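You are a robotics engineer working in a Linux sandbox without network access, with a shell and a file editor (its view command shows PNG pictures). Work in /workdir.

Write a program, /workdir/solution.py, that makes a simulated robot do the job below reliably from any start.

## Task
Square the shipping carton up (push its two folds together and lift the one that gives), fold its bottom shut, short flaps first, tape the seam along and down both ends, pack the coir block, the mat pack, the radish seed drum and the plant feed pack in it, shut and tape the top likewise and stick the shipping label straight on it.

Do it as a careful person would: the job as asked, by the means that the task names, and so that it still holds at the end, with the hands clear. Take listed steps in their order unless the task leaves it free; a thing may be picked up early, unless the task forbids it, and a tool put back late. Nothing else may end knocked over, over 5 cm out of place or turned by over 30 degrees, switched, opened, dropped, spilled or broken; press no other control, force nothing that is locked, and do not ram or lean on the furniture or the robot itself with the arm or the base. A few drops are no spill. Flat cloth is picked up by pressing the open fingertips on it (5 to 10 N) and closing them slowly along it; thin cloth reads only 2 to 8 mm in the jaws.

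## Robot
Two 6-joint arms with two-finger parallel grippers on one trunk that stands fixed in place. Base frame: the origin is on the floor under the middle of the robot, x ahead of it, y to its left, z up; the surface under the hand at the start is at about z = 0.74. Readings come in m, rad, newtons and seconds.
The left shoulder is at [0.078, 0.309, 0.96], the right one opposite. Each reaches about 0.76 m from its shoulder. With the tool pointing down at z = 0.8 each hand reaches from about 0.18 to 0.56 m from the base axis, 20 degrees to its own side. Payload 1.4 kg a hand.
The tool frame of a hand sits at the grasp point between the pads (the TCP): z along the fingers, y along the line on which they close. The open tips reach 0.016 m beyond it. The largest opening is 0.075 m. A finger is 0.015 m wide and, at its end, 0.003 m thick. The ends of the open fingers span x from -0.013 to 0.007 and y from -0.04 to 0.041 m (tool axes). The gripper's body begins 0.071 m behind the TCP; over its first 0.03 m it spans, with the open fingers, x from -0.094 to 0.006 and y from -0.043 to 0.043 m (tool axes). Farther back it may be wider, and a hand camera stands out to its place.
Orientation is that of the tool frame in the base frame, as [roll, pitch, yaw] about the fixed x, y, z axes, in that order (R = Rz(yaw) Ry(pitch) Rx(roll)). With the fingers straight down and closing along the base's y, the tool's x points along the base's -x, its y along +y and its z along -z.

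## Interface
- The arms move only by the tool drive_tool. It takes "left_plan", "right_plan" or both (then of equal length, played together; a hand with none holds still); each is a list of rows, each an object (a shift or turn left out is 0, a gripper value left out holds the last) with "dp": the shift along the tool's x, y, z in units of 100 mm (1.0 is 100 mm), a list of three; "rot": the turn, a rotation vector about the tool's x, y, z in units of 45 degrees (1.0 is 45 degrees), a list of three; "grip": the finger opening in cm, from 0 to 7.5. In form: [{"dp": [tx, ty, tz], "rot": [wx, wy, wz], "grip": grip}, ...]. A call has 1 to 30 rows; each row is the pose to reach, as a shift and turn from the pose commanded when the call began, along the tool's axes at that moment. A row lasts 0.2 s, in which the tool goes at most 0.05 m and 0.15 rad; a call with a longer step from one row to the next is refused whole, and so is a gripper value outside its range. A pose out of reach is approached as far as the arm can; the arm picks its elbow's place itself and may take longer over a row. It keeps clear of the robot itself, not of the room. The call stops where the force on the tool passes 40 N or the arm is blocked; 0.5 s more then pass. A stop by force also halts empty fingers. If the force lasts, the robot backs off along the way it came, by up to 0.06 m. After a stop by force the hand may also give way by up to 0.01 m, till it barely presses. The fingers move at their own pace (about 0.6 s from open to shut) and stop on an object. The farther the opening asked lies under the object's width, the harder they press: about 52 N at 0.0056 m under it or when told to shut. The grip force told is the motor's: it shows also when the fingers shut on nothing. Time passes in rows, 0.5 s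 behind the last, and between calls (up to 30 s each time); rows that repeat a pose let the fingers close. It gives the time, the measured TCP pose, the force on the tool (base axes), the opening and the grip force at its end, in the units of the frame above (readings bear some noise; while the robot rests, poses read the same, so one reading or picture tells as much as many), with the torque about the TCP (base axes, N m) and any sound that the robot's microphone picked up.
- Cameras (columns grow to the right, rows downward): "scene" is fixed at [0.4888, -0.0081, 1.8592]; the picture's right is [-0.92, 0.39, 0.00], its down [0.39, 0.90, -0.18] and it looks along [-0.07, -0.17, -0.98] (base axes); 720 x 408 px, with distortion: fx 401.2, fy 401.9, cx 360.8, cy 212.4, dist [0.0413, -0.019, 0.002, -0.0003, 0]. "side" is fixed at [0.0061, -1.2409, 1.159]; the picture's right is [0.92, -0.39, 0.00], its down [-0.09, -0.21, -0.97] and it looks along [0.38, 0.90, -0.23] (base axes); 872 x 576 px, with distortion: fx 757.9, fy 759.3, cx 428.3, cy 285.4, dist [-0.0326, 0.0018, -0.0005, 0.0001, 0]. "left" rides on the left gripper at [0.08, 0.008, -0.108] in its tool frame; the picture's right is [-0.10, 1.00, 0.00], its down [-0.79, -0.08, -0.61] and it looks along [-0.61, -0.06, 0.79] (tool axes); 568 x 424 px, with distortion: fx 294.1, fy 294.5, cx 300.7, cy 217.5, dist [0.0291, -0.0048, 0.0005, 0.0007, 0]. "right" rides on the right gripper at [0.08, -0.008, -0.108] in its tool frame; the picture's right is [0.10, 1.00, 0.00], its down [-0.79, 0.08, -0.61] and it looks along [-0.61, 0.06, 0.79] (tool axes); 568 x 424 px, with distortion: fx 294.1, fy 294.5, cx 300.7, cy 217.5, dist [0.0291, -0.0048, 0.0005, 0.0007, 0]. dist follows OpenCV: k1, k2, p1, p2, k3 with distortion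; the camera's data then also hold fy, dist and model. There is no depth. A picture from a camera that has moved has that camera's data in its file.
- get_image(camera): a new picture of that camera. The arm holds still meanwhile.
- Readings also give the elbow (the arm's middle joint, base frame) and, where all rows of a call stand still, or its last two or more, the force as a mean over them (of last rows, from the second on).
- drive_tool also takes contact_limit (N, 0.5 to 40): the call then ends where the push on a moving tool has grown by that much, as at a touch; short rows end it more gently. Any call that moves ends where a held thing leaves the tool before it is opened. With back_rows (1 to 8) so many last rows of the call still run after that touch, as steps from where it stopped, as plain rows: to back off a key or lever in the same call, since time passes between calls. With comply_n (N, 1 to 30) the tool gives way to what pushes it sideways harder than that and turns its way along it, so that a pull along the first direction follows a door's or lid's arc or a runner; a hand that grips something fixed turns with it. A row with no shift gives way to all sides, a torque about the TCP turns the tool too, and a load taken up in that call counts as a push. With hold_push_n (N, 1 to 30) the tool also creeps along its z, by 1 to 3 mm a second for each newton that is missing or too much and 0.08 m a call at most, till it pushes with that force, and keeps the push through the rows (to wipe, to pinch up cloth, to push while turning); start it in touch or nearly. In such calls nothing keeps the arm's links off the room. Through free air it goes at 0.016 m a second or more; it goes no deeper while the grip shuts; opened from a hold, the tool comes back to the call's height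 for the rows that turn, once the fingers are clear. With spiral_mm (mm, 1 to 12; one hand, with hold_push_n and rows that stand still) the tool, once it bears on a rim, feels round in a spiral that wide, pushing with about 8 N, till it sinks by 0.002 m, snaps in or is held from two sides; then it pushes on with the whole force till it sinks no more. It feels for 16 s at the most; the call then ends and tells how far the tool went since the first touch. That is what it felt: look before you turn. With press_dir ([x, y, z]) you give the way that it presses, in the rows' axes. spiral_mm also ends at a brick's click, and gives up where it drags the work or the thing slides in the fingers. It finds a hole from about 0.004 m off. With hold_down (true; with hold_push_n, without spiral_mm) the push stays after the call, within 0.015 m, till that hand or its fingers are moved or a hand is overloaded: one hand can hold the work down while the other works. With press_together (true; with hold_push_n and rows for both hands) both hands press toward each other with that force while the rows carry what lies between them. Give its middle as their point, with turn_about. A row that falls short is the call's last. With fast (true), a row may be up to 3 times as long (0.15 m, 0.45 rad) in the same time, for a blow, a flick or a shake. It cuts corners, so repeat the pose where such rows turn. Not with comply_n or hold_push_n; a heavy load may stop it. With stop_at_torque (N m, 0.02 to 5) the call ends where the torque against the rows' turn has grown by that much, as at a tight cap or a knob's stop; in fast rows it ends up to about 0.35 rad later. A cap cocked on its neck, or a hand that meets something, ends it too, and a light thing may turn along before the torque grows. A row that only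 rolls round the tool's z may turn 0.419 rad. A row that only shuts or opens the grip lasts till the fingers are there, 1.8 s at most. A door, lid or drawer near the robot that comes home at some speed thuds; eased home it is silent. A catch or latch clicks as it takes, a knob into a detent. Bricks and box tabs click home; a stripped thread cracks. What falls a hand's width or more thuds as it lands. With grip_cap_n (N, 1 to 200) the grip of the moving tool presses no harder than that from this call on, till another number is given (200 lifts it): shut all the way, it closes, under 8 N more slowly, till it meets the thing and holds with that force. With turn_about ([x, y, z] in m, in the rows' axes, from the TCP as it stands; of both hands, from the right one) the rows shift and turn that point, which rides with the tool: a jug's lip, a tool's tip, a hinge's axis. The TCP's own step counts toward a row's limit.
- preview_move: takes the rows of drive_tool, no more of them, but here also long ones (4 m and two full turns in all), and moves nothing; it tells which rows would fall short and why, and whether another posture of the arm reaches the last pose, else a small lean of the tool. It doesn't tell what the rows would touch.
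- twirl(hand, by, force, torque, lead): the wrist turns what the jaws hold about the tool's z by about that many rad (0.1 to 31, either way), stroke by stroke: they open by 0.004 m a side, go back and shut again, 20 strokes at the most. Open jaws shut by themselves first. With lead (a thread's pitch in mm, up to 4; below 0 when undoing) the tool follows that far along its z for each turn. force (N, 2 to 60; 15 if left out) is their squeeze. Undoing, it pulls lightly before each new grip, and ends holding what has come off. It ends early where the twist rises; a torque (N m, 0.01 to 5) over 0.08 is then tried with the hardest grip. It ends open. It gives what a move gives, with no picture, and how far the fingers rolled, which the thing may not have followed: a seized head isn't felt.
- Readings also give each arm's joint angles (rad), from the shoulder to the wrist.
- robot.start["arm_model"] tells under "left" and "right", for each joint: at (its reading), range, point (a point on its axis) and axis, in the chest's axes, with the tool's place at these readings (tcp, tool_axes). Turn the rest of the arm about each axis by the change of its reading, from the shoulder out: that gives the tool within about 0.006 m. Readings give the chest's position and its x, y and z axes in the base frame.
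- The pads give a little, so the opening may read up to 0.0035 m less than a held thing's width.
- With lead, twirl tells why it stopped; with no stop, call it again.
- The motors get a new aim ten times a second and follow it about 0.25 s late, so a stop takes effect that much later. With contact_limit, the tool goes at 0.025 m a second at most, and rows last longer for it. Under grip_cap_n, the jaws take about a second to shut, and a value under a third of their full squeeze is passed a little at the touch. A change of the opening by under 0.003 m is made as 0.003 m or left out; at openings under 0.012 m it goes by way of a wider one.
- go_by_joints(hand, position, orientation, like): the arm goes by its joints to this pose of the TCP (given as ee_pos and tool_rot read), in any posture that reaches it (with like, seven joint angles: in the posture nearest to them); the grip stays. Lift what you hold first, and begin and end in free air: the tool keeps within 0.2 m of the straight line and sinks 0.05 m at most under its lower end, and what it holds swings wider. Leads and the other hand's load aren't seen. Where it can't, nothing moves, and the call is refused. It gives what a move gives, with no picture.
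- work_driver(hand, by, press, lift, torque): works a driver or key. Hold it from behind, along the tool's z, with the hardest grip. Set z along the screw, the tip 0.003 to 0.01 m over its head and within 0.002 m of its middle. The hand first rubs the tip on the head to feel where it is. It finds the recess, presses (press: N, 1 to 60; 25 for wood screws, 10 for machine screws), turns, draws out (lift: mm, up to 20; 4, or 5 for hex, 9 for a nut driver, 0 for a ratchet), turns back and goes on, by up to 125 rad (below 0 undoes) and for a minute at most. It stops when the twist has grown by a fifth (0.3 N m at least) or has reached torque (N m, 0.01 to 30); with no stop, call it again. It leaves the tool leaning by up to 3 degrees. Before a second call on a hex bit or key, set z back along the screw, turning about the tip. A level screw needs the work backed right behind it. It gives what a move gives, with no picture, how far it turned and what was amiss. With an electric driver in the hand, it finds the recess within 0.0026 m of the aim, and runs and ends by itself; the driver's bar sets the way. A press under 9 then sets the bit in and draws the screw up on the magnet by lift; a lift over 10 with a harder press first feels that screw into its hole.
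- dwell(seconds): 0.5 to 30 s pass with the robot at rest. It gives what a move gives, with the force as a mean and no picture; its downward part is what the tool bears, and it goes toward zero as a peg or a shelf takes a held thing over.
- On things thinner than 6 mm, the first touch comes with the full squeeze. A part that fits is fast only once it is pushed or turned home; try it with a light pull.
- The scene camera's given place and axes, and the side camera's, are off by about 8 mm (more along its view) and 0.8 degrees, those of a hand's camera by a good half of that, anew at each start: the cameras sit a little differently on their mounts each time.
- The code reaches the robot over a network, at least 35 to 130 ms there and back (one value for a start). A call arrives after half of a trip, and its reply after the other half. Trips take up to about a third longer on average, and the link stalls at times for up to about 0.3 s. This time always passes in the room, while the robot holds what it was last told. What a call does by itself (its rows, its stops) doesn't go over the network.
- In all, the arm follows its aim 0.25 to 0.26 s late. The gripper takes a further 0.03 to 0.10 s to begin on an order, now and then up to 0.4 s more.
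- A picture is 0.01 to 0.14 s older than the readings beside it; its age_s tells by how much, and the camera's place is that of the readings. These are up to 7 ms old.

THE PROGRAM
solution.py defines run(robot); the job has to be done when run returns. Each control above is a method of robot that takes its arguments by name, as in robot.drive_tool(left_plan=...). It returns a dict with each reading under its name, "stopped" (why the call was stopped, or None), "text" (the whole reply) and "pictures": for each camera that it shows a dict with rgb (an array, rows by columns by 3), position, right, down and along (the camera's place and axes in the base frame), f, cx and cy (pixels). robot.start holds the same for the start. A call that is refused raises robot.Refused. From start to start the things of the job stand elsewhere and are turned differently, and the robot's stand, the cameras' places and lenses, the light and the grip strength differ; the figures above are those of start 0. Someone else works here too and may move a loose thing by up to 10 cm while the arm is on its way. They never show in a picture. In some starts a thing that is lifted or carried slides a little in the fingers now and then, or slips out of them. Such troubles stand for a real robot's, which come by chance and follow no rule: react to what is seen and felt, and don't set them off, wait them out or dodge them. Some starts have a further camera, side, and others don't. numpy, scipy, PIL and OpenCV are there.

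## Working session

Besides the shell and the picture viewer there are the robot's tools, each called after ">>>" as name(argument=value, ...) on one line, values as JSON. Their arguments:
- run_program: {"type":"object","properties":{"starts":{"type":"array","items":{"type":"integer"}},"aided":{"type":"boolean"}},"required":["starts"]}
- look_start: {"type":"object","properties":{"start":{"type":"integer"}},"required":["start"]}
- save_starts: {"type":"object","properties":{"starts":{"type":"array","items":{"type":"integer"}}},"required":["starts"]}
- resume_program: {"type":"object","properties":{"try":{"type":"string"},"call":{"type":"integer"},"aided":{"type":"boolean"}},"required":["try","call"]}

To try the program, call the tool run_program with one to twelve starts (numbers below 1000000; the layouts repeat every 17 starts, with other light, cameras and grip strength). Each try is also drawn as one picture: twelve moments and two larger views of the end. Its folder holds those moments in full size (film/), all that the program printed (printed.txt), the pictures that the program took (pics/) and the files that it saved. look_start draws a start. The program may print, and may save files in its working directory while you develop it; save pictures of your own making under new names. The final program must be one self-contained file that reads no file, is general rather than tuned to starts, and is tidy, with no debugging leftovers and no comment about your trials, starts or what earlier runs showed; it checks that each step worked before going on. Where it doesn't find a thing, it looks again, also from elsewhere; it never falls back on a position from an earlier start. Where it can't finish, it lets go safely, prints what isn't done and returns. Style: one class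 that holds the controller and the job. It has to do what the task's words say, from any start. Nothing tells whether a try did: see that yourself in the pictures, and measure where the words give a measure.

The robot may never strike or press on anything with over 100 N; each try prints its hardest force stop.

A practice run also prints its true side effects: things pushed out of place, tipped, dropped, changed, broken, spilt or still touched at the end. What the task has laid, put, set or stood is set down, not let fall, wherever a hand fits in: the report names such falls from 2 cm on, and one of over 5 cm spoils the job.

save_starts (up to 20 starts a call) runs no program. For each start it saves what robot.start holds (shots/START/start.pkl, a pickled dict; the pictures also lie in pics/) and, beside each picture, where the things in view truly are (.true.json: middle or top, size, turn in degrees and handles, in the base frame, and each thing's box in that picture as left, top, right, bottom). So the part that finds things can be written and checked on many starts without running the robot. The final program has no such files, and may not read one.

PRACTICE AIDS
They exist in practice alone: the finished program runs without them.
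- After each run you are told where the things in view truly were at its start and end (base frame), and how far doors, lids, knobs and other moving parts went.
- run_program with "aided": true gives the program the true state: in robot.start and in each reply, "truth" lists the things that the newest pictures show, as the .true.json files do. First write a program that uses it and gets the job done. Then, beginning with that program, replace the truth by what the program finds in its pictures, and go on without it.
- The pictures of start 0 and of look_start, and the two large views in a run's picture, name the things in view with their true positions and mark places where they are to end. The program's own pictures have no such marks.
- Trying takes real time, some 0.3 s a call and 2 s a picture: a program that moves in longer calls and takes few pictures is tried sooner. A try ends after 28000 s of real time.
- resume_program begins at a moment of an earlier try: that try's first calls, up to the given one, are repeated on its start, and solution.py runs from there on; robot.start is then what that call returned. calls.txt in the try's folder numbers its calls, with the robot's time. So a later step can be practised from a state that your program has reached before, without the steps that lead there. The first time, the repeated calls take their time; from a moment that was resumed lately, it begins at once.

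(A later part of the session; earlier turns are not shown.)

```bash
cd /workdir; ls; cat base.py; cat ctl.py
```

```text
an1.py
an2.py
an3.py
an4.py
base.py
col.py
ctl.py
dry.py
e1.py
e2.py
e3.py
e4.py
e5.py
e6.py
e7.py
fitk.py
fitk2.py
last
mk
mont.py
pics
rs
runs
shots
solution.py
st.py
start0
v
viz.py
import numpy as np, cv2, json, pickle, time
from scipy.spatial.transform import Rotation as Rot

def rpy2R(r): return Rot.from_euler('xyz', r).as_matrix()
def R2rpy(R): return Rot.from_matrix(R).as_euler('xyz')
def rv(R): return Rot.from_matrix(R).as_rotvec()
def Rv(v): return cv2.Rodrigues(np.asarray(v,float))[0]
def A(*a): return np.array(a,float)
def unit(v):
    v=np.asarray(v,float); return v/np.linalg.norm(v)
def frame(z,y=None,x=None):
    z=unit(z)
    if y is not None:
        x=unit(np.cross(y,z)); y=np.cross(z,x)
    else:
        y=unit(np.cross(z,x)); x=np.cross(y,z)
    return np.column_stack([x,y,z])
def Rx(a):
    c,s=np.cos(a),np.sin(a); return np.array([[1,0,0],[0,c,-s],[0,s,c]])
def Ry(a):
    c,s=np.cos(a),np.sin(a); return np.array([[c,0,s],[0,1,0],[-s,0,c]])
def Rz(a):
    c,s=np.cos(a),np.sin(a); return np.array([[c,-s,0],[s,c,0],[0,0,1]])
DOWN=np.diag([-1.,1,-1])
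D=np.pi/180
X,Y,Z=np.eye(3)
SG={'left':1,'right':-1}
QLO=A(-2.583,-1.535,0.035,-1.535,0.035,-2.059); QHI=A(3.019,2.059,3.054,1.535,3.106,2.059)
def links(q,h):
    sg=SG[h]; o=[]
    R=Rz(-sg*q[0]); p=A(0.06,0.3*sg,0.96)+R@[0.02,0,0]; o.append(p)
    R=R@Ry(q[1]); p=p+R@[0,0,0.264]; o.append(p)
    R=R@Ry(q[2]); p=p+R@[-0.06,0,0.245]; o.append(p)
    R=R@Ry(q[3]); p=p+R@[0,0,0.0706]; o.append(p)
    R=R@Rx(-sg*(q[4]-np.pi/2))@Rz(-sg*q[5])
    return o,p+R@[0.044,0,0.1695],R
def fk(q,h): return links(q,h)[1:]
def ik(p,R,h):
    """joint angles and margin (rad) to the nearest limit; margin<0: out of reach"""
    sg=SG[h]
    w=np.asarray(p)-R@[0.044,0,0.1695]-A(0.06,0.3*sg,0.96)
    az=np.arctan2(w[1],w[0]); Rl=Rz(-az)@R; z=Rl[:,2]
    a6=np.arcsin(np.clip(-z[1],-1,1)); b=np.arctan2(z[0],z[2])
    if b<-0.5: b+=2*np.pi
    M=(Ry(b)@Rx(a6)).T@Rl; a7=np.arctan2(M[1,0],M[0,0])
    r=np.hypot(w[0],w[1])-0.02-0.0706*np.sin(b); zz=w[2]-0.0706*np.cos(b)
    l1=0.264; l2=np.hypot(0.245,0.06); d=np.hypot(r,zz)
    c=(d*d-l1*l1-l2*l2)/(2*l1*l2); e=np.arccos(np.clip(c,-1,1))
    q2=np.arctan2(r,zz)-np.arctan2(l2*np.sin(e),l1+l2*np.cos(e)); q3=e+np.arctan2(0.06,0.245)
    q=A(-sg*az,q2,q3,b-q2-q3,np.pi/2-sg*a6,-sg*a7)
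    return q,min((q-QLO).min(),(QHI-q).min(),(l1+l2-d)*10)
LOG=None
def log(*a):
    global LOG
    if LOG is None: LOG=open('log.txt','w')
    print(*[np.round(x,4).tolist() if isinstance(x,(np.ndarray,float)) else x for x in a],file=LOG,flush=True)

class Ctl:
    def __init__(s,robot):
        s.r=robot; s.last=robot.start; s.T={}; s.rec=[]; s.n=0
        if 'left_ee_pos' not in s.last: s.last=robot.dwell(seconds=0.5); s.n+=1
        s.tr(s.last)
        s.cmd={h:s.meas(h) for h in SG}
    def tr(s,r):
        for t in r.get('truth') or []: s.T[t['name'].replace('shipping carton ','')]=t
    def q(s,h): return np.delete(np.array(s.last[h+'_joint angles']),2)
    def meas(s,h):
        return np.array(s.last[h+'_ee_pos']), rpy2R(s.last[h+'_tool_rot'])
    def F(s,h): return np.array(s.last[h+'_ft_force'])
    def move(s,step=0.04,astep=0.14,hold=0,**kw):
        tg={h:kw.pop(h) for h in SG if h in kw}
        n=1
        for h,t in tg.items():
            p,R=s.cmd[h]
            n=max(n,int(np.ceil(np.linalg.norm(np.array(t[0])-p)/step)),int(np.ceil(np.linalg.norm(rv(R.T@t[1]))/astep)))
        paths={}
        for h,t in tg.items():
            p,R=s.cmd[h]; w=rv(R.T@t[1])
            paths[h]=[(p+(np.array(t[0])-p)*min(1,k/n),R@Rv(w*min(1,k/n)),t[2] if len(t)>2 else None) for k in range(1,n+1+hold)]
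        return s.play(paths,**kw)
    def jmove(s,**tg):
        qq={h:(ik(*s.cmd[h],h)[0],ik(t[0],t[1],h)[0]) for h,t in tg.items()}
        for n in range(2,200):
            P={h:[fk(a+(b-a)*k/n,h) for k in range(n+1)] for h,(a,b) in qq.items()}
            if all(np.linalg.norm(a[0]-b[0])<0.045 and np.linalg.norm(rv(a[1].T@b[1]))<0.14 for v in P.values() for a,b in zip(v,v[1:])): break
        return s.play({h:[(*x,tg[h][2] if len(tg[h])>2 else None) for x in v[1:]] for h,v in P.items()})
    def rel(s,h,d,g=None,**kw):
        return s.move(**{h:(s.cmd[h][0]+d,s.cmd[h][1],g)},**kw)
    def grip(s,h,g,**kw): return s.rel(h,0*X,g,hold=2,**kw)
    def state(s,hs):
        for h in hs:
            p,R=s.meas(h); l=s.last
            log(' ',s.n,l['clock'],h[0],p,'e',np.round((p-s.cmd[h][0])*1000,1),np.round(rv(R@s.cmd[h][1].T)/D,1),'F',l[h+'_ft_force'],'gap',l[h+'_finger_gap'],l[h+'_grasp_force'])
        for k,v in l.items():
            if not (k.startswith(('left_','right_','chest')) or k in('text','clock','pictures','truth') or 'joints allow' in k or v is None): log('    !',k,':',v)
    def play(s,paths,**kw):
        n=len(next(iter(paths.values())))
        for h,path in paths.items():
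            for p,R,g in path:
                q,m=ik(p,R,h)
                if m<0: raise Exception(f'unreachable {h} {p} {q}')
        for a in range(0,n,30):
            args={}
            for h,path in paths.items():
                p0,R0=s.cmd[h]; rows=[]
                for p,R,g in path[a:a+30]:
                    row={'dp':(R0.T@(p-p0)*10).tolist(),'rot':(rv(R0.T@R)/(np.pi/4)).tolist()}
                    if g is not None: row['grip']=g*100
                    rows.append(row)
                args[h+'_plan']=rows
                s.cmd[h]=(p,R)
            s.last=s.r.drive_tool(**args,**kw); s.n+=1; s.tr(s.last)
            s.rec.append((dict(s.cmd),s.last))
            s.state(paths)
            if s.last['stopped']:
                for h in paths: s.cmd[h]=s.meas(h)
                break
        return s.last
    def gbj(s,h,p,R):
        q=ik(p,R,h)[0]
        s.last=s.r.go_by_joints(hand=h,position=list(p),orientation=R2rpy(R).tolist(),like=np.insert(q,2,0).tolist()); s.n+=1
        s.cmd[h]=(np.array(p),R); s.tr(s.last); s.state([h])
    def dwell(s,t):
        s.last=s.r.dwell(seconds=t); s.n+=1; s.tr(s.last)
    def pic(s,*cs):
        for c in cs:
            r=s.r.get_image(camera=c); s.n+=1; s.tr(r)
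        return r['pictures'][c]
    def save(s): pickle.dump(s.rec,open('rec.pkl','wb'))
KP=A(80,80,80,10,10,10); FRIC=A(0.48,1.48,1.05,1.3,1.0,0.87)*D
def jac(q,h):
    sg=SG[h]; o,p,R=links(q,h); R1=Rz(-sg*q[0]); t=R1[:,1]
    ax=np.array([-sg*Z,t,t,t,-sg*(R1@Ry(q[1]+q[2]+q[3]))[:,0],-sg*R[:,2]])
    pt=np.array([A(0.06,0.3*sg,0.96),o[0],o[1],o[2],o[3],o[3]])
    return np.vstack([np.cross(ax,p-pt).T,ax.T]),R
def tfk(q,h,cal):
    p,R=fk(q+cal[:6],h); b=A(0.06,0.3*SG[h],0.9); B=Rv(cal[9:12])
    return b+B@(p-b)+cal[6:9],B@R
def tik(p,R,h,cal):
    b=A(0.06,0.3*SG[h],0.9); B=Rv(cal[9:12])
    q,m=ik(b+B.T@(p-cal[6:9]-b),B.T@R,h)
    return q-cal[:6],m
class Arm:
    def __init__(s,h,q):
        s.h=h; s.qc=q.copy(); s.qd=q.copy(); s.s=np.zeros(6); s.b=np.zeros(6); s.cal=np.zeros(12)
        s.load=(0,np.zeros(3)); s.push=np.zeros(3); s.at=np.zeros(3); s.g=None
    def ff(s,q,push):
        J,R=jac(q,s.h); W=s.load[0]*Z
        return J.T@np.r_[W+push,np.cross(R@s.load[1],W)+np.cross(R@s.at,push)]/KP
    def pose(s): return tfk(s.qd,s.h,s.cal)
class C2(Ctl):
    """waypoint = (p,R[,grip[,push]])"""
    def __init__(s,robot):
        super().__init__(robot); s.a={h:Arm(h,ik(*s.meas(h),h)[0]) for h in SG}; s.t0=time.time(); s.snaps={}
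    def true(s,h): return tfk(s.q(h),h,s.a[h].cal)
    def q(s,h): return ik(*s.meas(h),h)[0]
    def pose(s,h): return s.a[h].pose()
    def go(s,v=0.15,w=0.55,hold=0,joint=False,**kw):
        W={h:kw.pop(h) for h in SG if h in kw}
        W={h:(x if isinstance(x,list) else [x]) for h,x in W.items()}
        n=max(len(x) for x in W.values()); P={}
        for h,x in W.items():
            a=s.a[h]; L=[(*a.pose(),a.g,a.push)]
            for t in x+[x[-1]]*(n-len(x)):
                L.append((np.array(t[0],float),t[1],t[2] if len(t)>2 and t[2] is not None else L[-1][2],np.array(t[3],float) if len(t)>3 else np.zeros(3)))
            P[h]=L
        def at(h,u):
            k=min(int(u),n-1); f=u-k; a,b=P[h][k],P[h][k+1]; cal=s.a[h].cal
            if joint:
                (qa,_),(qb,m)=tik(a[0],a[1],h,cal),tik(b[0],b[1],h,cal); q=qa+(qb-qa)*f
            else: q,m=tik(a[0]+(b[0]-a[0])*f,a[1]@Rv(rv(a[1].T@b[1])*f),h,cal)
            if m<0: raise Exception(f'unreachable {h} {b[0]} {q}')
            g=b[2] if a[2] is None or n==1 else a[2]+(b[2]-a[2])*f
            return q,g,a[3]+(b[3]-a[3])*f
        us=np.linspace(0,n,n*6+1); dt=np.full(n*6,0.01)
        for h in P:
            S=[at(h,u) for u in us]; F=[fk(q+s.a[h].ff(q,f),h) for q,g,f in S]
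            dt=np.maximum(dt,[max(np.linalg.norm(a[0]-b[0])/v,np.linalg.norm(rv(a[1].T@b[1]))/w,np.abs(qa[0]-qb[0]).max()/(1.6*w)) for a,b,qa,qb in zip(F,F[1:],S,S[1:])])
        T=np.r_[0,np.cumsum(dt)]; m=int(np.ceil(T[-1]/0.2+1.4))
        wt=np.ones(m); wt[0]=0.6; wt[-1]=0.3; wt[-2]=min(wt[-2],0.7)
        U=np.interp(np.cumsum(wt)/wt.sum()*T[-1],T,us)
        return s.rows({h:[at(h,u) for u in list(U)+[n]*hold] for h in P},**kw)
    def rows(s,Q,**kw):
        paths={}
        for h,L in Q.items():
            a=s.a[h]; out=[]
            for q,g,f in L:
                dq=q-a.qd; a.s=np.clip(a.s+np.clip(dq/(0.15*D),-1.2,1.2),-1,1); a.b=a.b*np.exp(-np.abs(dq).max()/0.3)
                a.qd=q; a.push=f; a.qc=np.clip(q+a.s*FRIC+a.b+a.ff(q,f),QLO+[0,0,0.3,0,0,0]+0.01,QHI-0.01)
                out.append((*fk(a.qc,h),g if g!=a.g else None)); a.g=g
            paths[h]=out
        k=0; prev=dict(s.cmd)
        while k<len(out):
            if any(np.linalg.norm(paths[h][k][0]-prev[h][0])>0.049 or np.linalg.norm(rv(prev[h][1].T@paths[h][k][1]))>0.147 for h in paths):
                for h in paths:
                    p,R,g=paths[h][k]; paths[h].insert(k,((p+prev[h][0])/2,prev[h][1]@Rv(rv(prev[h][1].T@R)/2),None))
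            else: prev={h:paths[h][k] for h in paths}; k+=1
        r=s.play(paths,**kw)
        if r['stopped']:
            for h in Q: a=s.a[h]; a.qd=s.q(h); a.s*=0; a.b*=0
        s.snap()
        if r['stopped'] or any('out of reach' in k for k in r): raise Exception('fell short')
        return r
    def snap(s):
        s.snaps[s.n]=pickle.dumps(({h:vars(a) for h,a in s.a.items()},s.cmd))
    def settle(s,*hs,n=1):
        for _ in range(n):
            for h in hs:
                a=s.a[h]; e=a.qd-s.q(h); big=np.abs(e)>0.12*D
                same=big&(np.sign(e)*a.s>0.9)
                a.b=a.b+np.where(same,e,0)+np.where(big&~same,np.sign(e)*np.maximum(np.abs(e)-FRIC*(1-np.sign(e)*a.s),0),0); a.s=np.where(big,np.sign(e),a.s)
            s.rows({h:[(s.a[h].qd,s.a[h].g,s.a[h].push)]*2 for h in hs})
    def rel(s,h,d,g=None,push=(0,0,0),**kw):
        p,R=s.pose(h); return s.go(**{h:(p+d,R,g,push)},**kw)
    def grip(s,h,g,**kw):
        a=s.a[h]; return s.rows({h:[(a.qd,g,a.push)]},**kw)
    def state(s,hs):
        for h in hs:
            p,R=s.true(h); p0,R0=s.pose(h); l=s.last
            log(' ',s.n,l['clock'],h[0],np.round(p,3),'e',np.round((p-p0)*1000).astype(int),np.round(rv(R@R0.T)/D).astype(int),'F',np.round(l[h+'_ft_force']).astype(int),'gap',l[h+'_finger_gap'])
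        for k,v in l.items():
            if not (k.startswith(('left_','right_','chest')) or k in('text','clock','pictures','truth') or 'joints allow' in k or v is None): log('    !',k,':',v)
        s.box()
    def box(s):
        T={t['name'].replace('shipping carton ',''):t for t in s.last.get('truth',[])}
        o=' '.join(''.join(w[0] for w in k.split())+'=%d'%t['now'] for k,t in sorted(T.items(),key=lambda x:x[0].split()[1:]+x[0].split()) if 'now' in t)
        b=T.get('shipping carton')
        if b: o+=f" {b['centre']} y{b['yaw']:.0f} t{b['tilt']}"
        if o!=getattr(s,'_o',None): log('      box',o)
        s._o=o
    def save(s):
        pickle.dump(s.rec,open('rec.pkl','wb')); pickle.dump(s.snaps,open('snaps.pkl','wb')); log('real',time.time()-s.t0)
def run(robot):
    if 'STATE' in globals() and type(robot).__name__=='Fake':
        for h,x in pickle.loads(STATE)[1].items(): robot.setp(h,*x)
        robot.start=robot.st
    c=C2(robot)
    if 'STATE' in globals():
        st=pickle.loads(STATE); c.cmd=st[1]; c.n+=CALL
        for h in SG: vars(c.a[h]).update(st[0][h])
    try: job(c)
    except Exception as e:
        if type(robot).__name__=='Fake': raise
        import traceback; log("EXC",repr(e),[f.lineno for f in traceback.extract_tb(e.__traceback__)]); c.pic('side','scene')
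    finally: c.save()
```

```bash
cd /workdir; cat col.py; cat e4.py; cat e5.py; cat e6.py; cat e7.py; cat mk rs dry.py viz.py
```

```text
def seg(a,b,r,n): return [(*(np.array(a)+(np.array(b)-np.array(a))*t),r) for t in np.linspace(0,1,n)]
def parts(q,h,g):
    sg=SG[h]; o,p,R=links(q,h); R1=Rz(-sg*q[0]); R2=R1@Ry(q[1]); R3=R2@Ry(q[2]); R4=R3@Ry(q[3]); out={}
    def add(n,O,M,S):
        S=np.array(S); out[n]=np.c_[O+S[:,:3]@M.T,S[:,3]]
    add('upper',o[0],R2,seg((0,0,0.04),(0,0,0.264),0.04,8))
    add('fore',o[1],R3,seg((-0.06,0,0.03),(-0.06,0,0.2),0.033,8))
    add('j4',o[2],R4,seg((0,-0.015,0),(0,0.015,0),0.035,2))
    add('j5',o[3],R4,seg((-0.05,0,0),(-0.075,0,0),0.033,2)+[(-0.045,0,-0.04,0.025)])
    add('cyl',p,R,seg((-0.044,0,-0.175),(-0.044,0,-0.11),0.031,4))
    add('body',p,R,sum([seg((-0.082,y,-0.085),(-0.006,y,-0.085),0.014,4) for y in(-0.031,0,0.031)],[]))
    add('cam',p,R,seg((0,0,-0.128),(0.08,0,-0.128),0.006,5)+[(0.095,0.008*sg,-0.128,0.016)])
    y=g/2+0.003
    add('tip',p,R,sum([seg((0.003,s*y,0.012),(0.003,s*y,-0.06),0.004,7)+seg((-0.008,s*y,0.008),(-0.04,s*y,-0.035),0.004,5) for s in(-1,1)],[]))
    add('heel',p,R,sum([seg((-0.05,s*y,-0.045),(-0.09,s*y,-0.062),0.006,4) for s in(-1,1)],[]))
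    return out
def sdbox(S,c,half,R=None):
    d=S[:,:3]-c
    if R is not None: d=d@R
    d=np.abs(d)-half
    return np.linalg.norm(np.maximum(d,0),axis=1)+np.minimum(d.max(1),0)-S[:,3]
def ss(a,b): return (np.linalg.norm(a[:,None,:3]-b[None,:,:3],axis=2)-a[:,None,3]-b[None,:,3]).min()
PLAT=(A(0.05,0,0.85),A(0.12,0.42,0.02))
def job(c):
    b=c.T['shipping carton']; O=A(*b['centre'][:2],b['foot_top_z'][0]); B=Rz((b['yaw']+90)*D); u=B@-Y; v=B@X
    P=lambda a,b,z:O+a*u+b*v+z*Z
    RL=B@Rx(-30*D)@DOWN; RR=B@Rx(-3*D)@DOWN
    tip=lambda p,R:p-R@[0,0,0.016]
    for h in SG: c.a[h].at=A(0,0,0.012)
    c.go(left=(tip(P(-0.135,0,0.04),RL),RL,0),right=(tip(P(0.285,0,0.04),RR),RR,0),joint=True)
    c.go(left=(tip(P(-0.135,0,-0.014),RL),RL),right=(tip(P(0.285,0,-0.012),RR),RR),v=0.04)
    for h in SG:
        p,R=c.true(h); dz=O[2]-(p+R@[0,0,0.016])[2]; c.a[h].cal[8]+=dz; log(h,'dz',dz)
    L=tip(P(-0.105,0,0),RL)
    c.go(left=(tip(P(-0.135,0,0),RL),RL),right=(tip(P(0.285,0,0),RR),RR),v=0.04)
    c.go(left=(L-0.003*Z,RL),right=(tip(P(0.258,0,-0.001),RR),RR),v=0.03)
    for F in (8,16,24):
        c.go(left=(L,RL,0,F*u-3*Z),right=(tip(P(0.258,0,0),RR),RR,0,-F*u),v=0.04)
        c.go(right=(tip(P(0.256,0,0.025),RR),RR,0,-F*u),v=0.02)
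        if c.T['left wall']['now']>5: break
    c.pic('left','right','side')
    for th in (20,30,45,60,75,90,105):
        t=th*D; f=P(0.108+0.15*np.cos(t),0,0.15*np.sin(t)); R=B@Rx(-3*D)@Ry(-min(th,70)*0.45*D)@DOWN
        d=unit(P(-0.105,0,0)-f); k=max(3,F*8/th)
        c.go(right=(f-0.006*R[:,2],R,0,d*k),left=(L,RL,0,k*u-3*Z),v=0.04)
        if th in(45,90,105): c.pic('side')
    c.rel('right',0.16*u,v=0.05); c.pic('side'); c.dwell(3); c.box(); c.dwell(5); c.box()
def job(c):
    tip=lambda p,R:p-R@[0,0,0.016]
    def fr():
        b=c.T['shipping carton']; O=A(*b['centre'][:2],0.744); B=Rz((b['yaw']+90)*D); u=B@-Y; v=B@X
        return B,u,v,lambda a,b,z:O+a*u+b*v+z*Z
    c.pic('scene'); B,u,v,P=fr()
    def arc(th,ft,fr):
        t=th*D; e=np.cos(t)*u+np.sin(t)*Z; n=-np.sin(t)*u+np.cos(t)*Z
        R=B@Rx(10*D)@Ry(-30*D)@DOWN
        return (tip(P(0.105,0,0.003)+0.142*e-0.004*n,R),R,0,ft*n-fr*e)
    RL=B@Rx(-38*D)@DOWN
    c.go(left=(tip(P(-0.108,0,0.002),RL),RL,0,3*u-2*Z))
    c.go(right=[arc(105,4,2),arc(113,3,3)],v=0.04)
    c.rel('left',-0.07*u+0.06*Z,v=0.05)
    RL=B@Rx(-20*D)@DOWN
    c.go(left=(P(-0.28,-0.05,0.17),RL))
    B,u,v,P=fr()
    for th in (130,145,160): c.go(right=arc(th,4,2),v=0.04)
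    c.pic('side')
    for th in (145,130,115,100): c.go(right=arc(th,0,0),v=0.04)
    c.rel('right',0.04*u+0.02*Z,v=0.04); c.rel('right',0.04*u,v=0.04)
    c.dwell(5); c.pic('side'); c.box()
def job(c):
    tip=lambda p,R:p-R@[0,0,0.016]
    def fr():
        b=c.T['shipping carton']; O=A(*b['centre'][:2],0.744); B=Rz((b['yaw']+90)*D); u=B@-Y; v=B@X
        return B,u,v,lambda a,b,z:O+a*u+b*v+z*Z
    c.pic('scene','side'); B,u,v,P=fr()
    R=B@Rx(9*D)@Ry(-50*D)@DOWN
    c.go(right=(P(0.17,-0.16,0.12),R,0.04)); c.go(right=[(P(0.118,-0.16,0.09),R),(P(0.118,-0.11,0.06),R)],v=0.08)
    c.grip('right',0,grip_cap_n=20); c.pic('right')
    B,u,v,P=fr()
    def arc(a):
        t=a*D; R=B@Ry(-(28+a*0.3)*D)@DOWN@Rz(80*D)
        return (tip(P(-0.05,-0.05-0.06*np.cos(t),0.155-0.06*np.sin(t)),R),R,0)
    c.go(left=arc(-30)); c.pic('left')
    for top in (45,90,125):
        c.go(left=[arc(a) for a in np.linspace(0,top,5)],v=0.06)
        c.go(left=[arc(a) for a in np.linspace(top,-10,5)],v=0.06)
    c.pic('left')
def job(c):
    rng=np.random.default_rng(0); out=[]
    c.go(left=(A(0.3,0.3,0.95),Ry(-20*D)@DOWN,0.075),right=(A(0.3,-0.3,0.95),Ry(-20*D)@DOWN,0.0),joint=True)
    G={'left':0.075,'right':0.0}
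    allp=lambda q,h:np.vstack(list(parts(q,h,G[h]).values()))
    def rndR(h): return Rz(rng.uniform(-110,40)*SG[h]*D)@Ry(-rng.uniform(-10,95)*D)@DOWN@Rz(rng.uniform(-2,2))
    def plan(h,p,R,d,n=20):
        L=[(p+d*k,R) for k in range(1,n+1)]
        if min(ik(*x,h)[1] for x in [(p,R)]+L[::4]+L[-1:])<0.08: return
        q0=c.a[h].qc; q1=ik(p,R,h)[0]; Q=[q0+(q1-q0)*t for t in np.linspace(0.125,1,8)]
        if min(sdbox(allp(q,h),*PLAT).min() for q in Q)<0.04: return
        return [fk(q,h) for q in Q]+L
    def rows(h,L):
        p0,R0=c.cmd[h]; return [{'dp':(R0.T@(p-p0)*10).tolist(),'rot':(rv(R0.T@R)/(np.pi/4)).tolist()} for p,R in L]
    while len(out)<N1+N2:
        if len(out)<N1:
            h=['left','right'][len(out)%2]; R=rndR(h); p=A(rng.uniform(0.2,0.45),SG[h]*rng.uniform(-0.1,0.55),rng.uniform(0.76,1.0)); d=unit([-rng.uniform(0.3,1),0,-rng.uniform(0,1)*(p[2]>0.9)])*0.006
            if ik(p,R,h)[1]<0.08 or sdbox(allp(ik(p+20*d,R,h)[0],h),*PLAT).min()>-0.02: continue
            L={h:plan(h,p,R,d)}
        else:
            P={h:(A(rng.uniform(0.35,0.48),SG[h]*rng.uniform(0.0,0.18),rng.uniform(0.8,0.95)),rndR(h),-SG[h]*Y*0.003) for h in SG}
            if min(ik(*P[h][:2],h)[1] for h in SG)<0.08: continue
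            if not 0.05<ss(*[allp(ik(*P[h][:2],h)[0],h) for h in SG])<0.08: continue
            L={h:plan(h,*P[h]) for h in SG}
        if any(x is None for x in L.values()): continue
        try: t=c.r.preview_move(**{h+'_plan':rows(h,x) for h,x in L.items()})['text']
        except (c.r.Refused,AttributeError) as e: t='REF '+str(e)
        out.append((L,t)); log(t)
    pickle.dump(out,open('prev.pkl','wb'))
N1,N2=3,3
#!/bin/bash
cd /workdir; cat base.py ctl.py ${@:2} > solution.py; ./dry.py $1 2>&1 | tail -4
#!/usr/bin/env python3
import sys,pickle,glob
d=glob.glob(f'/workdir/runs/{sys.argv[1]}*')[0]; n=int(sys.argv[2])
S=pickle.load(open(d+'/snaps.pkl','rb')); k=max(x for x in S if x<=n)
open('/workdir/st.py','w').write(f'STATE={S[k]!r}\nCALL={n}\n'); print(d,k)
#!/usr/bin/env python3
"""dry.py [start] : runs solution.py on a purely kinematic stand-in"""
import sys,os,runpy
sys.path.insert(0,'/workdir')
from base import *
class Fake:
    class Refused(Exception): pass
    def __init__(s,n):
        s.start=pickle.load(open(f'/workdir/shots/{n}/start.pkl','rb'))
        s.start['truth']=json.load(open(f'/workdir/shots/{n}/pics/000_scene.true.json'))['things']
        s.st=dict(s.start); s.calls=0
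    def setp(s,h,p,R):
        s.st[h+'_ee_pos']=list(p); s.st[h+'_tool_rot']=list(R2rpy(R)); s.st[h+'_joint angles']=list(np.insert(ik(p,R,h)[0],2,0))
    def drive_tool(s,left_plan=None,right_plan=None,**kw):
        s.calls+=1
        for h,pl in (('left',left_plan),('right',right_plan)):
            if not pl: continue
            p=np.array(s.st[h+'_ee_pos']); R=rpy2R(s.st[h+'_tool_rot']); a=np.zeros(3); B=np.eye(3)
            for r in pl:
                a1=np.array(r.get('dp',[0,0,0]))/10; B1=Rv(np.array(r.get('rot',[0,0,0]))*np.pi/4)
                k=3 if kw.get('fast') else 1
                if np.linalg.norm(a1-a)>0.05*k or np.linalg.norm(rv(B.T@B1))>0.15*k: raise s.Refused('step')
                a,B=a1,B1
                if 'grip' in r: s.st[h+'_finger_gap']=r['grip']/100
            s.setp(h,p+R@a,R@B)
        s.st['clock']=round(s.st['clock']+0.5+0.2*len(left_plan or right_plan),1)
        return dict(s.st)
    def go_by_joints(s,hand,position,orientation,like=None):
        s.setp(hand,np.array(position),rpy2R(orientation)); return dict(s.st)
    def dwell(s,seconds): return dict(s.st)
    def get_image(s,camera): return {'pictures':s.start['pictures'],'stopped':None}
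os.makedirs('/tmp/dry',exist_ok=True); os.chdir('/tmp/dry')
f=Fake(int(sys.argv[1]) if len(sys.argv)>1 else 0)
runpy.run_path('/workdir/solution.py')['run'](f); print('dry ok',f.calls,f.st['clock'])
from base import *
def cam(d):
    c=dict(d); c['R']=np.array([c['right'],c['down'],c['along']]).T; c['p']=np.array(c['position'])
    c['K']=np.array([[c['f'],0,c['cx']],[0,c.get('fy',c['f']),c['cy']],[0,0,1]]); c['dist']=np.array(c.get('dist',[0]*5),float); return c
def loadpic(f):
    c=cam(json.load(open(f.replace('.png','.json')))); c['rgb']=cv2.imread(f)[:,:,::-1].copy(); return c
def proj(c,P):
    L=(np.asarray(P,float).reshape(-1,3)-c['p'])@c['R']
    return cv2.projectPoints(L,np.zeros(3),np.zeros(3),c['K'],c['dist'])[0].reshape(-1,2)
def ray(c,uv):
    n=cv2.undistortPoints(np.asarray(uv,float).reshape(-1,1,2),c['K'],c['dist']).reshape(-1,2)
    return np.c_[n,np.ones(len(n))]@c['R'].T
def onz(c,uv,z):
    r=ray(c,uv); return c['p']+r*((z-c['p'][2])/r[:,2])[:,None]
def tri(obs):
    M=np.zeros((3,3));b=np.zeros(3)
    for c,uv in obs:
        d=unit(ray(c,uv)[0]); Q=np.eye(3)-np.outer(d,d); M+=Q; b+=Q@c['p']
    return np.linalg.solve(M,b)
def planeview(c,O,ex,ey,xr,yr,res=0.0005,grid=0.02):
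    xs=np.arange(xr[0],xr[1],res); ys=np.arange(yr[0],yr[1],res)
    P=O+xs[None,:,None]*ex+ys[:,None,None]*ey
    m=proj(c,P).reshape(len(ys),len(xs),2).astype(np.float32)
    im=cv2.remap(c['rgb'][:,:,::-1].copy(),m[...,0],m[...,1],cv2.INTER_CUBIC)
    im=(255*(im/255.)**0.6).astype(np.uint8); o=im.copy()
    for g in np.arange(np.ceil(xr[0]/grid),xr[1]/grid):
        x=int(round((g*grid-xr[0])/res)); cv2.line(o,(x,0),(x,len(ys)),(0,255,255),1); cv2.putText(im,'%d'%round(g*grid*100),(x,12),0,0.4,(0,255,255))
    for g in np.arange(np.ceil(yr[0]/grid),yr[1]/grid):
        y=int(round((g*grid-yr[0])/res)); cv2.line(o,(0,y),(len(xs),y),(0,255,255),1); cv2.putText(im,'%d'%round(g*grid*100),(0,y),0,0.4,(0,255,255))
    return cv2.addWeighted(im,0.75,o,0.25,0)
```

```bash
cd /workdir; ls runs v runs/011_start5 runs/011_start5/* runs/010_start5/pics | head -150; cat shots/5/pics/000_scene.true.json | python3 -c "
import json,sys
d=json.load(sys.stdin)
print([k for k in d])
for t in d['things']: print(t)
"
```

```text
runs/011_start5/calls.txt
runs/011_start5/film.png
runs/011_start5/log.txt
runs/011_start5/printed.txt
runs/011_start5/rec.pkl
runs/011_start5/snaps.pkl
runs/011_start5/solution.py

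runs:
002_start0
003_start0
004_start0
005_start1
005_start15
005_start5
006_start5
007_start5
008_start5
009_start5
010_start5
011_start5
012_start5

runs/010_start5/pics:
028_scene.json
028_scene.png
038_side.json
038_side.png
049_side.json
049_side.png

runs/011_start5:
calls.txt
film
film.png
log.txt
pics
printed.txt
rec.pkl
snaps.pkl
solution.py

runs/011_start5/film:
00_32s.png
01_37s.png
02_37s.png
03_46s.png
04_52s.png
05_52s.png
06_58s.png
07_58s.png
08_62s.png
09_65s.png
10_65s.png
11_65s.png

runs/011_start5/pics:
048_scene.json
048_scene.png
049_side.json
049_side.png
052_side.json
052_side.png
053_scene.json
053_scene.png

v:
a.png
b.png
scenes0.png
scenes1.png
scenes2.png
side0.png
['time_s', 'things']
{'name': 'shipping carton', 'centre': [0.406, 0.003, 0.746], 'size': [0.21, 0.101, 0.004], 'yaw': -92.0, 'tilt': 0, 'foot_top_z': [0.744, 0.747]}
{'name': 'coir block', 'centre': [0.597, 0.152, 0.76], 'size': [0.085, 0.052, 0.032], 'yaw': 82.0, 'tilt': 0, 'foot_top_z': [0.744, 0.776], 'box': [222, 196, 260, 225]}
{'name': 'shipping carton inside', 'top': [0.361, 0.005, 0.822], 'size': [0.198, 0.138], 'yaw': -92.0}
{'name': 'mat pack', 'centre': [0.628, 0.032, 0.758], 'size': [0.095, 0.05, 0.028], 'yaw': -19.0, 'tilt': 0, 'foot_top_z': [0.744, 0.772], 'box': [271, 164, 293, 203]}
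{'name': 'radish seed drum', 'centre': [0.606, -0.323, 0.766], 'size': [0.05, 0.05, 0.044], 'yaw': 131.0, 'tilt': 0, 'foot_top_z': [0.744, 0.788], 'box': [401, 130, 421, 154]}
{'name': 'plant feed pack', 'centre': [0.614, -0.239, 0.765], 'size': [0.04, 0.04, 0.042], 'yaw': -28.0, 'tilt': 0, 'foot_top_z': [0.744, 0.786], 'box': [372, 140, 388, 162]}
{'name': 'shipping label', 'centre': [0.417, 0.313, 0.819], 'size': [0.076, 0.114, 0.0], 'yaw': -92.0, 'tilt': 0, 'foot_top_z': [0.818, 0.82], 'box': [172, 268, 217, 325]}
{'name': 'green tape gun', 'centre': [0.447, -0.461, 0.773], 'size': [0.307, 0.125, 0.058], 'yaw': 2.0, 'tilt': 0, 'foot_top_z': [0.744, 0.802], 'handles': [[0.354, -0.481, 0.773]], 'box': [452, 113, 524, 225]}
{'name': 'shipping carton left bottom flap', 'centre': [0.322, 0.037, 0.752], 'handles': [[0.291, 0.014, 0.753]], 'moves': 'turns', 'axis': [-0.04, -1.0, 0.03], 'pivot': [0.36, 0.035, 0.752], 'now': 0.0, 'shut_open': [90.0, 0.0], 'box': [294, 268, 356, 318]}
{'name': 'shipping carton front bottom flap', 'centre': [0.317, 0.007, 0.746], 'handles': [[0.288, 0.042, 0.746]], 'moves': 'turns', 'axis': [0.04, 1.0, 0.0], 'pivot': [0.355, 0.005, 0.746], 'now': 0.0, 'shut_open': [90.0, 0.0], 'box': [300, 270, 380, 320]}
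{'name': 'shipping carton left wall', 'centre': [0.407, 0.033, 0.752], 'moves': 'turns', 'axis': [-1.0, 0.04, 0.0], 'pivot': [0.404, -0.042, 0.753], 'now': 2.0, 'shut_open': [90.0, 0.0], 'box': [298, 234, 347, 279]}
{'name': 'label feeder', 'centre': [0.443, 0.312, 0.781], 'size': [0.12, 0.118, 0.075], 'yaw': -92.0, 'tilt': 0, 'foot_top_z': [0.744, 0.819], 'box': [161, 254, 229, 320]}
{'name': 'shipping carton left top flap', 'centre': [0.492, 0.03, 0.752], 'handles': [[0.521, 0.029, 0.752]], 'moves': 'turns', 'axis': [0.04, 1.0, -0.03], 'pivot': [0.453, 0.032, 0.752], 'now': 0.0, 'shut_open': [90.0, 0.0], 'box': [297, 207, 333, 247]}
{'name': 'shipping carton back bottom flap', 'centre': [0.311, -0.143, 0.755], 'handles': [[0.28, -0.176, 0.755]], 'moves': 'turns', 'axis': [-0.04, -1.0, 0.0], 'pivot': [0.349, -0.145, 0.755], 'now': 0.0, 'shut_open': [90.0, 0.0], 'box': [348, 241, 436, 297]}
{'name': 'shipping carton front top flap', 'centre': [0.494, 0.0, 0.746], 'handles': [[0.524, -0.001, 0.746]], 'moves': 'turns', 'axis': [-0.04, -1.0, 0.0], 'pivot': [0.456, 0.001, 0.746], 'now': 0.0, 'shut_open': [90.0, 0.0], 'box': [302, 207, 334, 234]}
{'name': 'shipping carton back wall', 'centre': [0.4, -0.147, 0.755], 'moves': 'turns', 'axis': [-1.0, 0.04, 0.0], 'pivot': [0.396, -0.251, 0.753], 'now': 178.0, 'shut_open': [90.0, 0.0], 'box': [333, 205, 426, 270]}
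```

View /workdir/start0/pics/000_side.png

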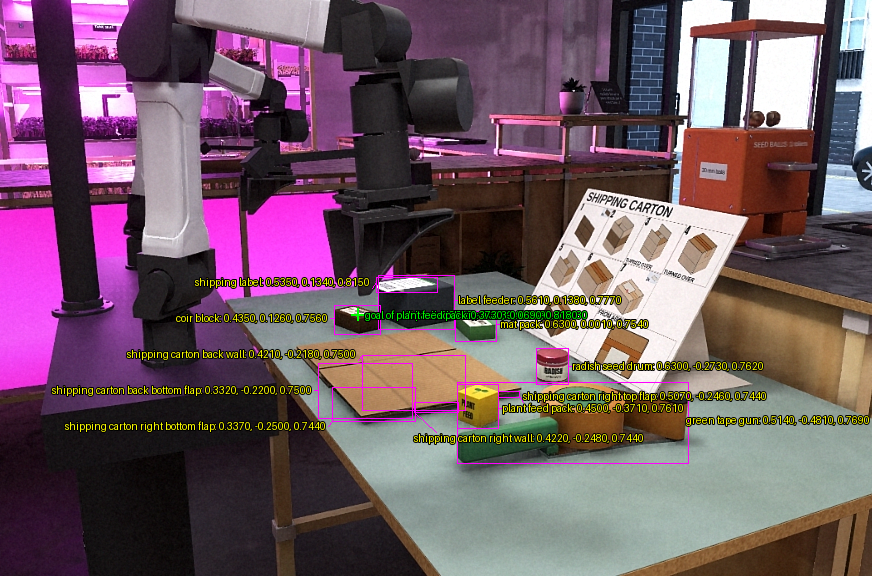

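```bash
cd /workdir; cat > an5.py <<'E'
from base import *
exec(open('col.py').read())
import re,collections
P=pickle.load(open('runs/012_start5/prev.pkl','rb'))
print(len(P))
for L,t in P[:4]+P[130:134]: print(t[:600].replace('\n',' | ')); print()
C=collections.Counter(re.sub(r'[-0-9.]+','#',t)[:110] for L,t in P)
for k,v in C.most_common(12): print(v,k.replace('\n','|'))
E
python3 an5.py
```

```text
350
left hand would fall short: row 18, 19, 20, 21, 22, 23, 24, 25, 26, 27, 28 (row 18: the arm would meet the robot's body; short by 0.009 m and 0.0 rad; no clear posture reaches the last pose from here)

right hand would fall short: row 25, 26, 27, 28 (row 25: the arm would meet the robot's body; short by 0.009 m and 0.0 rad; no clear posture reaches the last pose from here; it does with the tool turned by [-0.349, 0.314, -0.227] rad about the base axes)

left hand would fall short: row 17, 18, 19, 20, 21, 22, 23, 24, 25, 26, 27, 28 (row 17: the arm would meet the robot's body; short by 0.006 m and 0.0 rad; no clear posture reaches the last pose from here)

right hand would fall short: row 26, 27, 28 (row 26: the arm would meet the robot's body; short by 0.008 m and 0.0 rad; no clear posture reaches the last pose from here; it does with the tool turned by [-0.122, 0.227, -0.017] rad about the base axes)

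every row is in reach

every row is in reach

every row is in reach

every row is in reach

214 every row is in reach
8 left hand would fall short: row #, #, #, #, #, #, #, #, #, #, # (row #: the arm would meet the robot's body; s
8 right hand would fall short: row #, #, #, #, #, # (row #: the arm would meet the robot's body; short by # m an
8 left hand would fall short: row #, #, #, #, #, #, #, # (row #: the arm would meet the robot's body; short by #
8 left hand would fall short: row #, #, #, #, #, # (row #: the arm would meet the robot's body; short by # m and
7 right hand would fall short: row #, #, #, # (row #: the arm would meet the robot's body; short by # m and # ra
7 left hand would fall short: row #, #, #, #, # (row #: the arm would meet the robot's body; short by # m and # 
7 right hand would fall short: row #, #, #, #, # (row #: the arm would meet the robot's body; short by # m and #
6 left hand would fall short: row #, #, #, #, #, #, #, #, #, #, #, # (row #: the arm would meet the robot's body
6 left hand would fall short: row #, #, #, #, #, #, #, #, #, # (row #: the arm would meet the robot's body; shor
6 right hand would fall short: row #, #, #, #, #, #, #, # (row #: the arm would meet the robot's body; short by 
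6 right hand would fall short: row #, #, #, #, #, #, #, #, # (row #: the arm would meet the robot's body; short 
```

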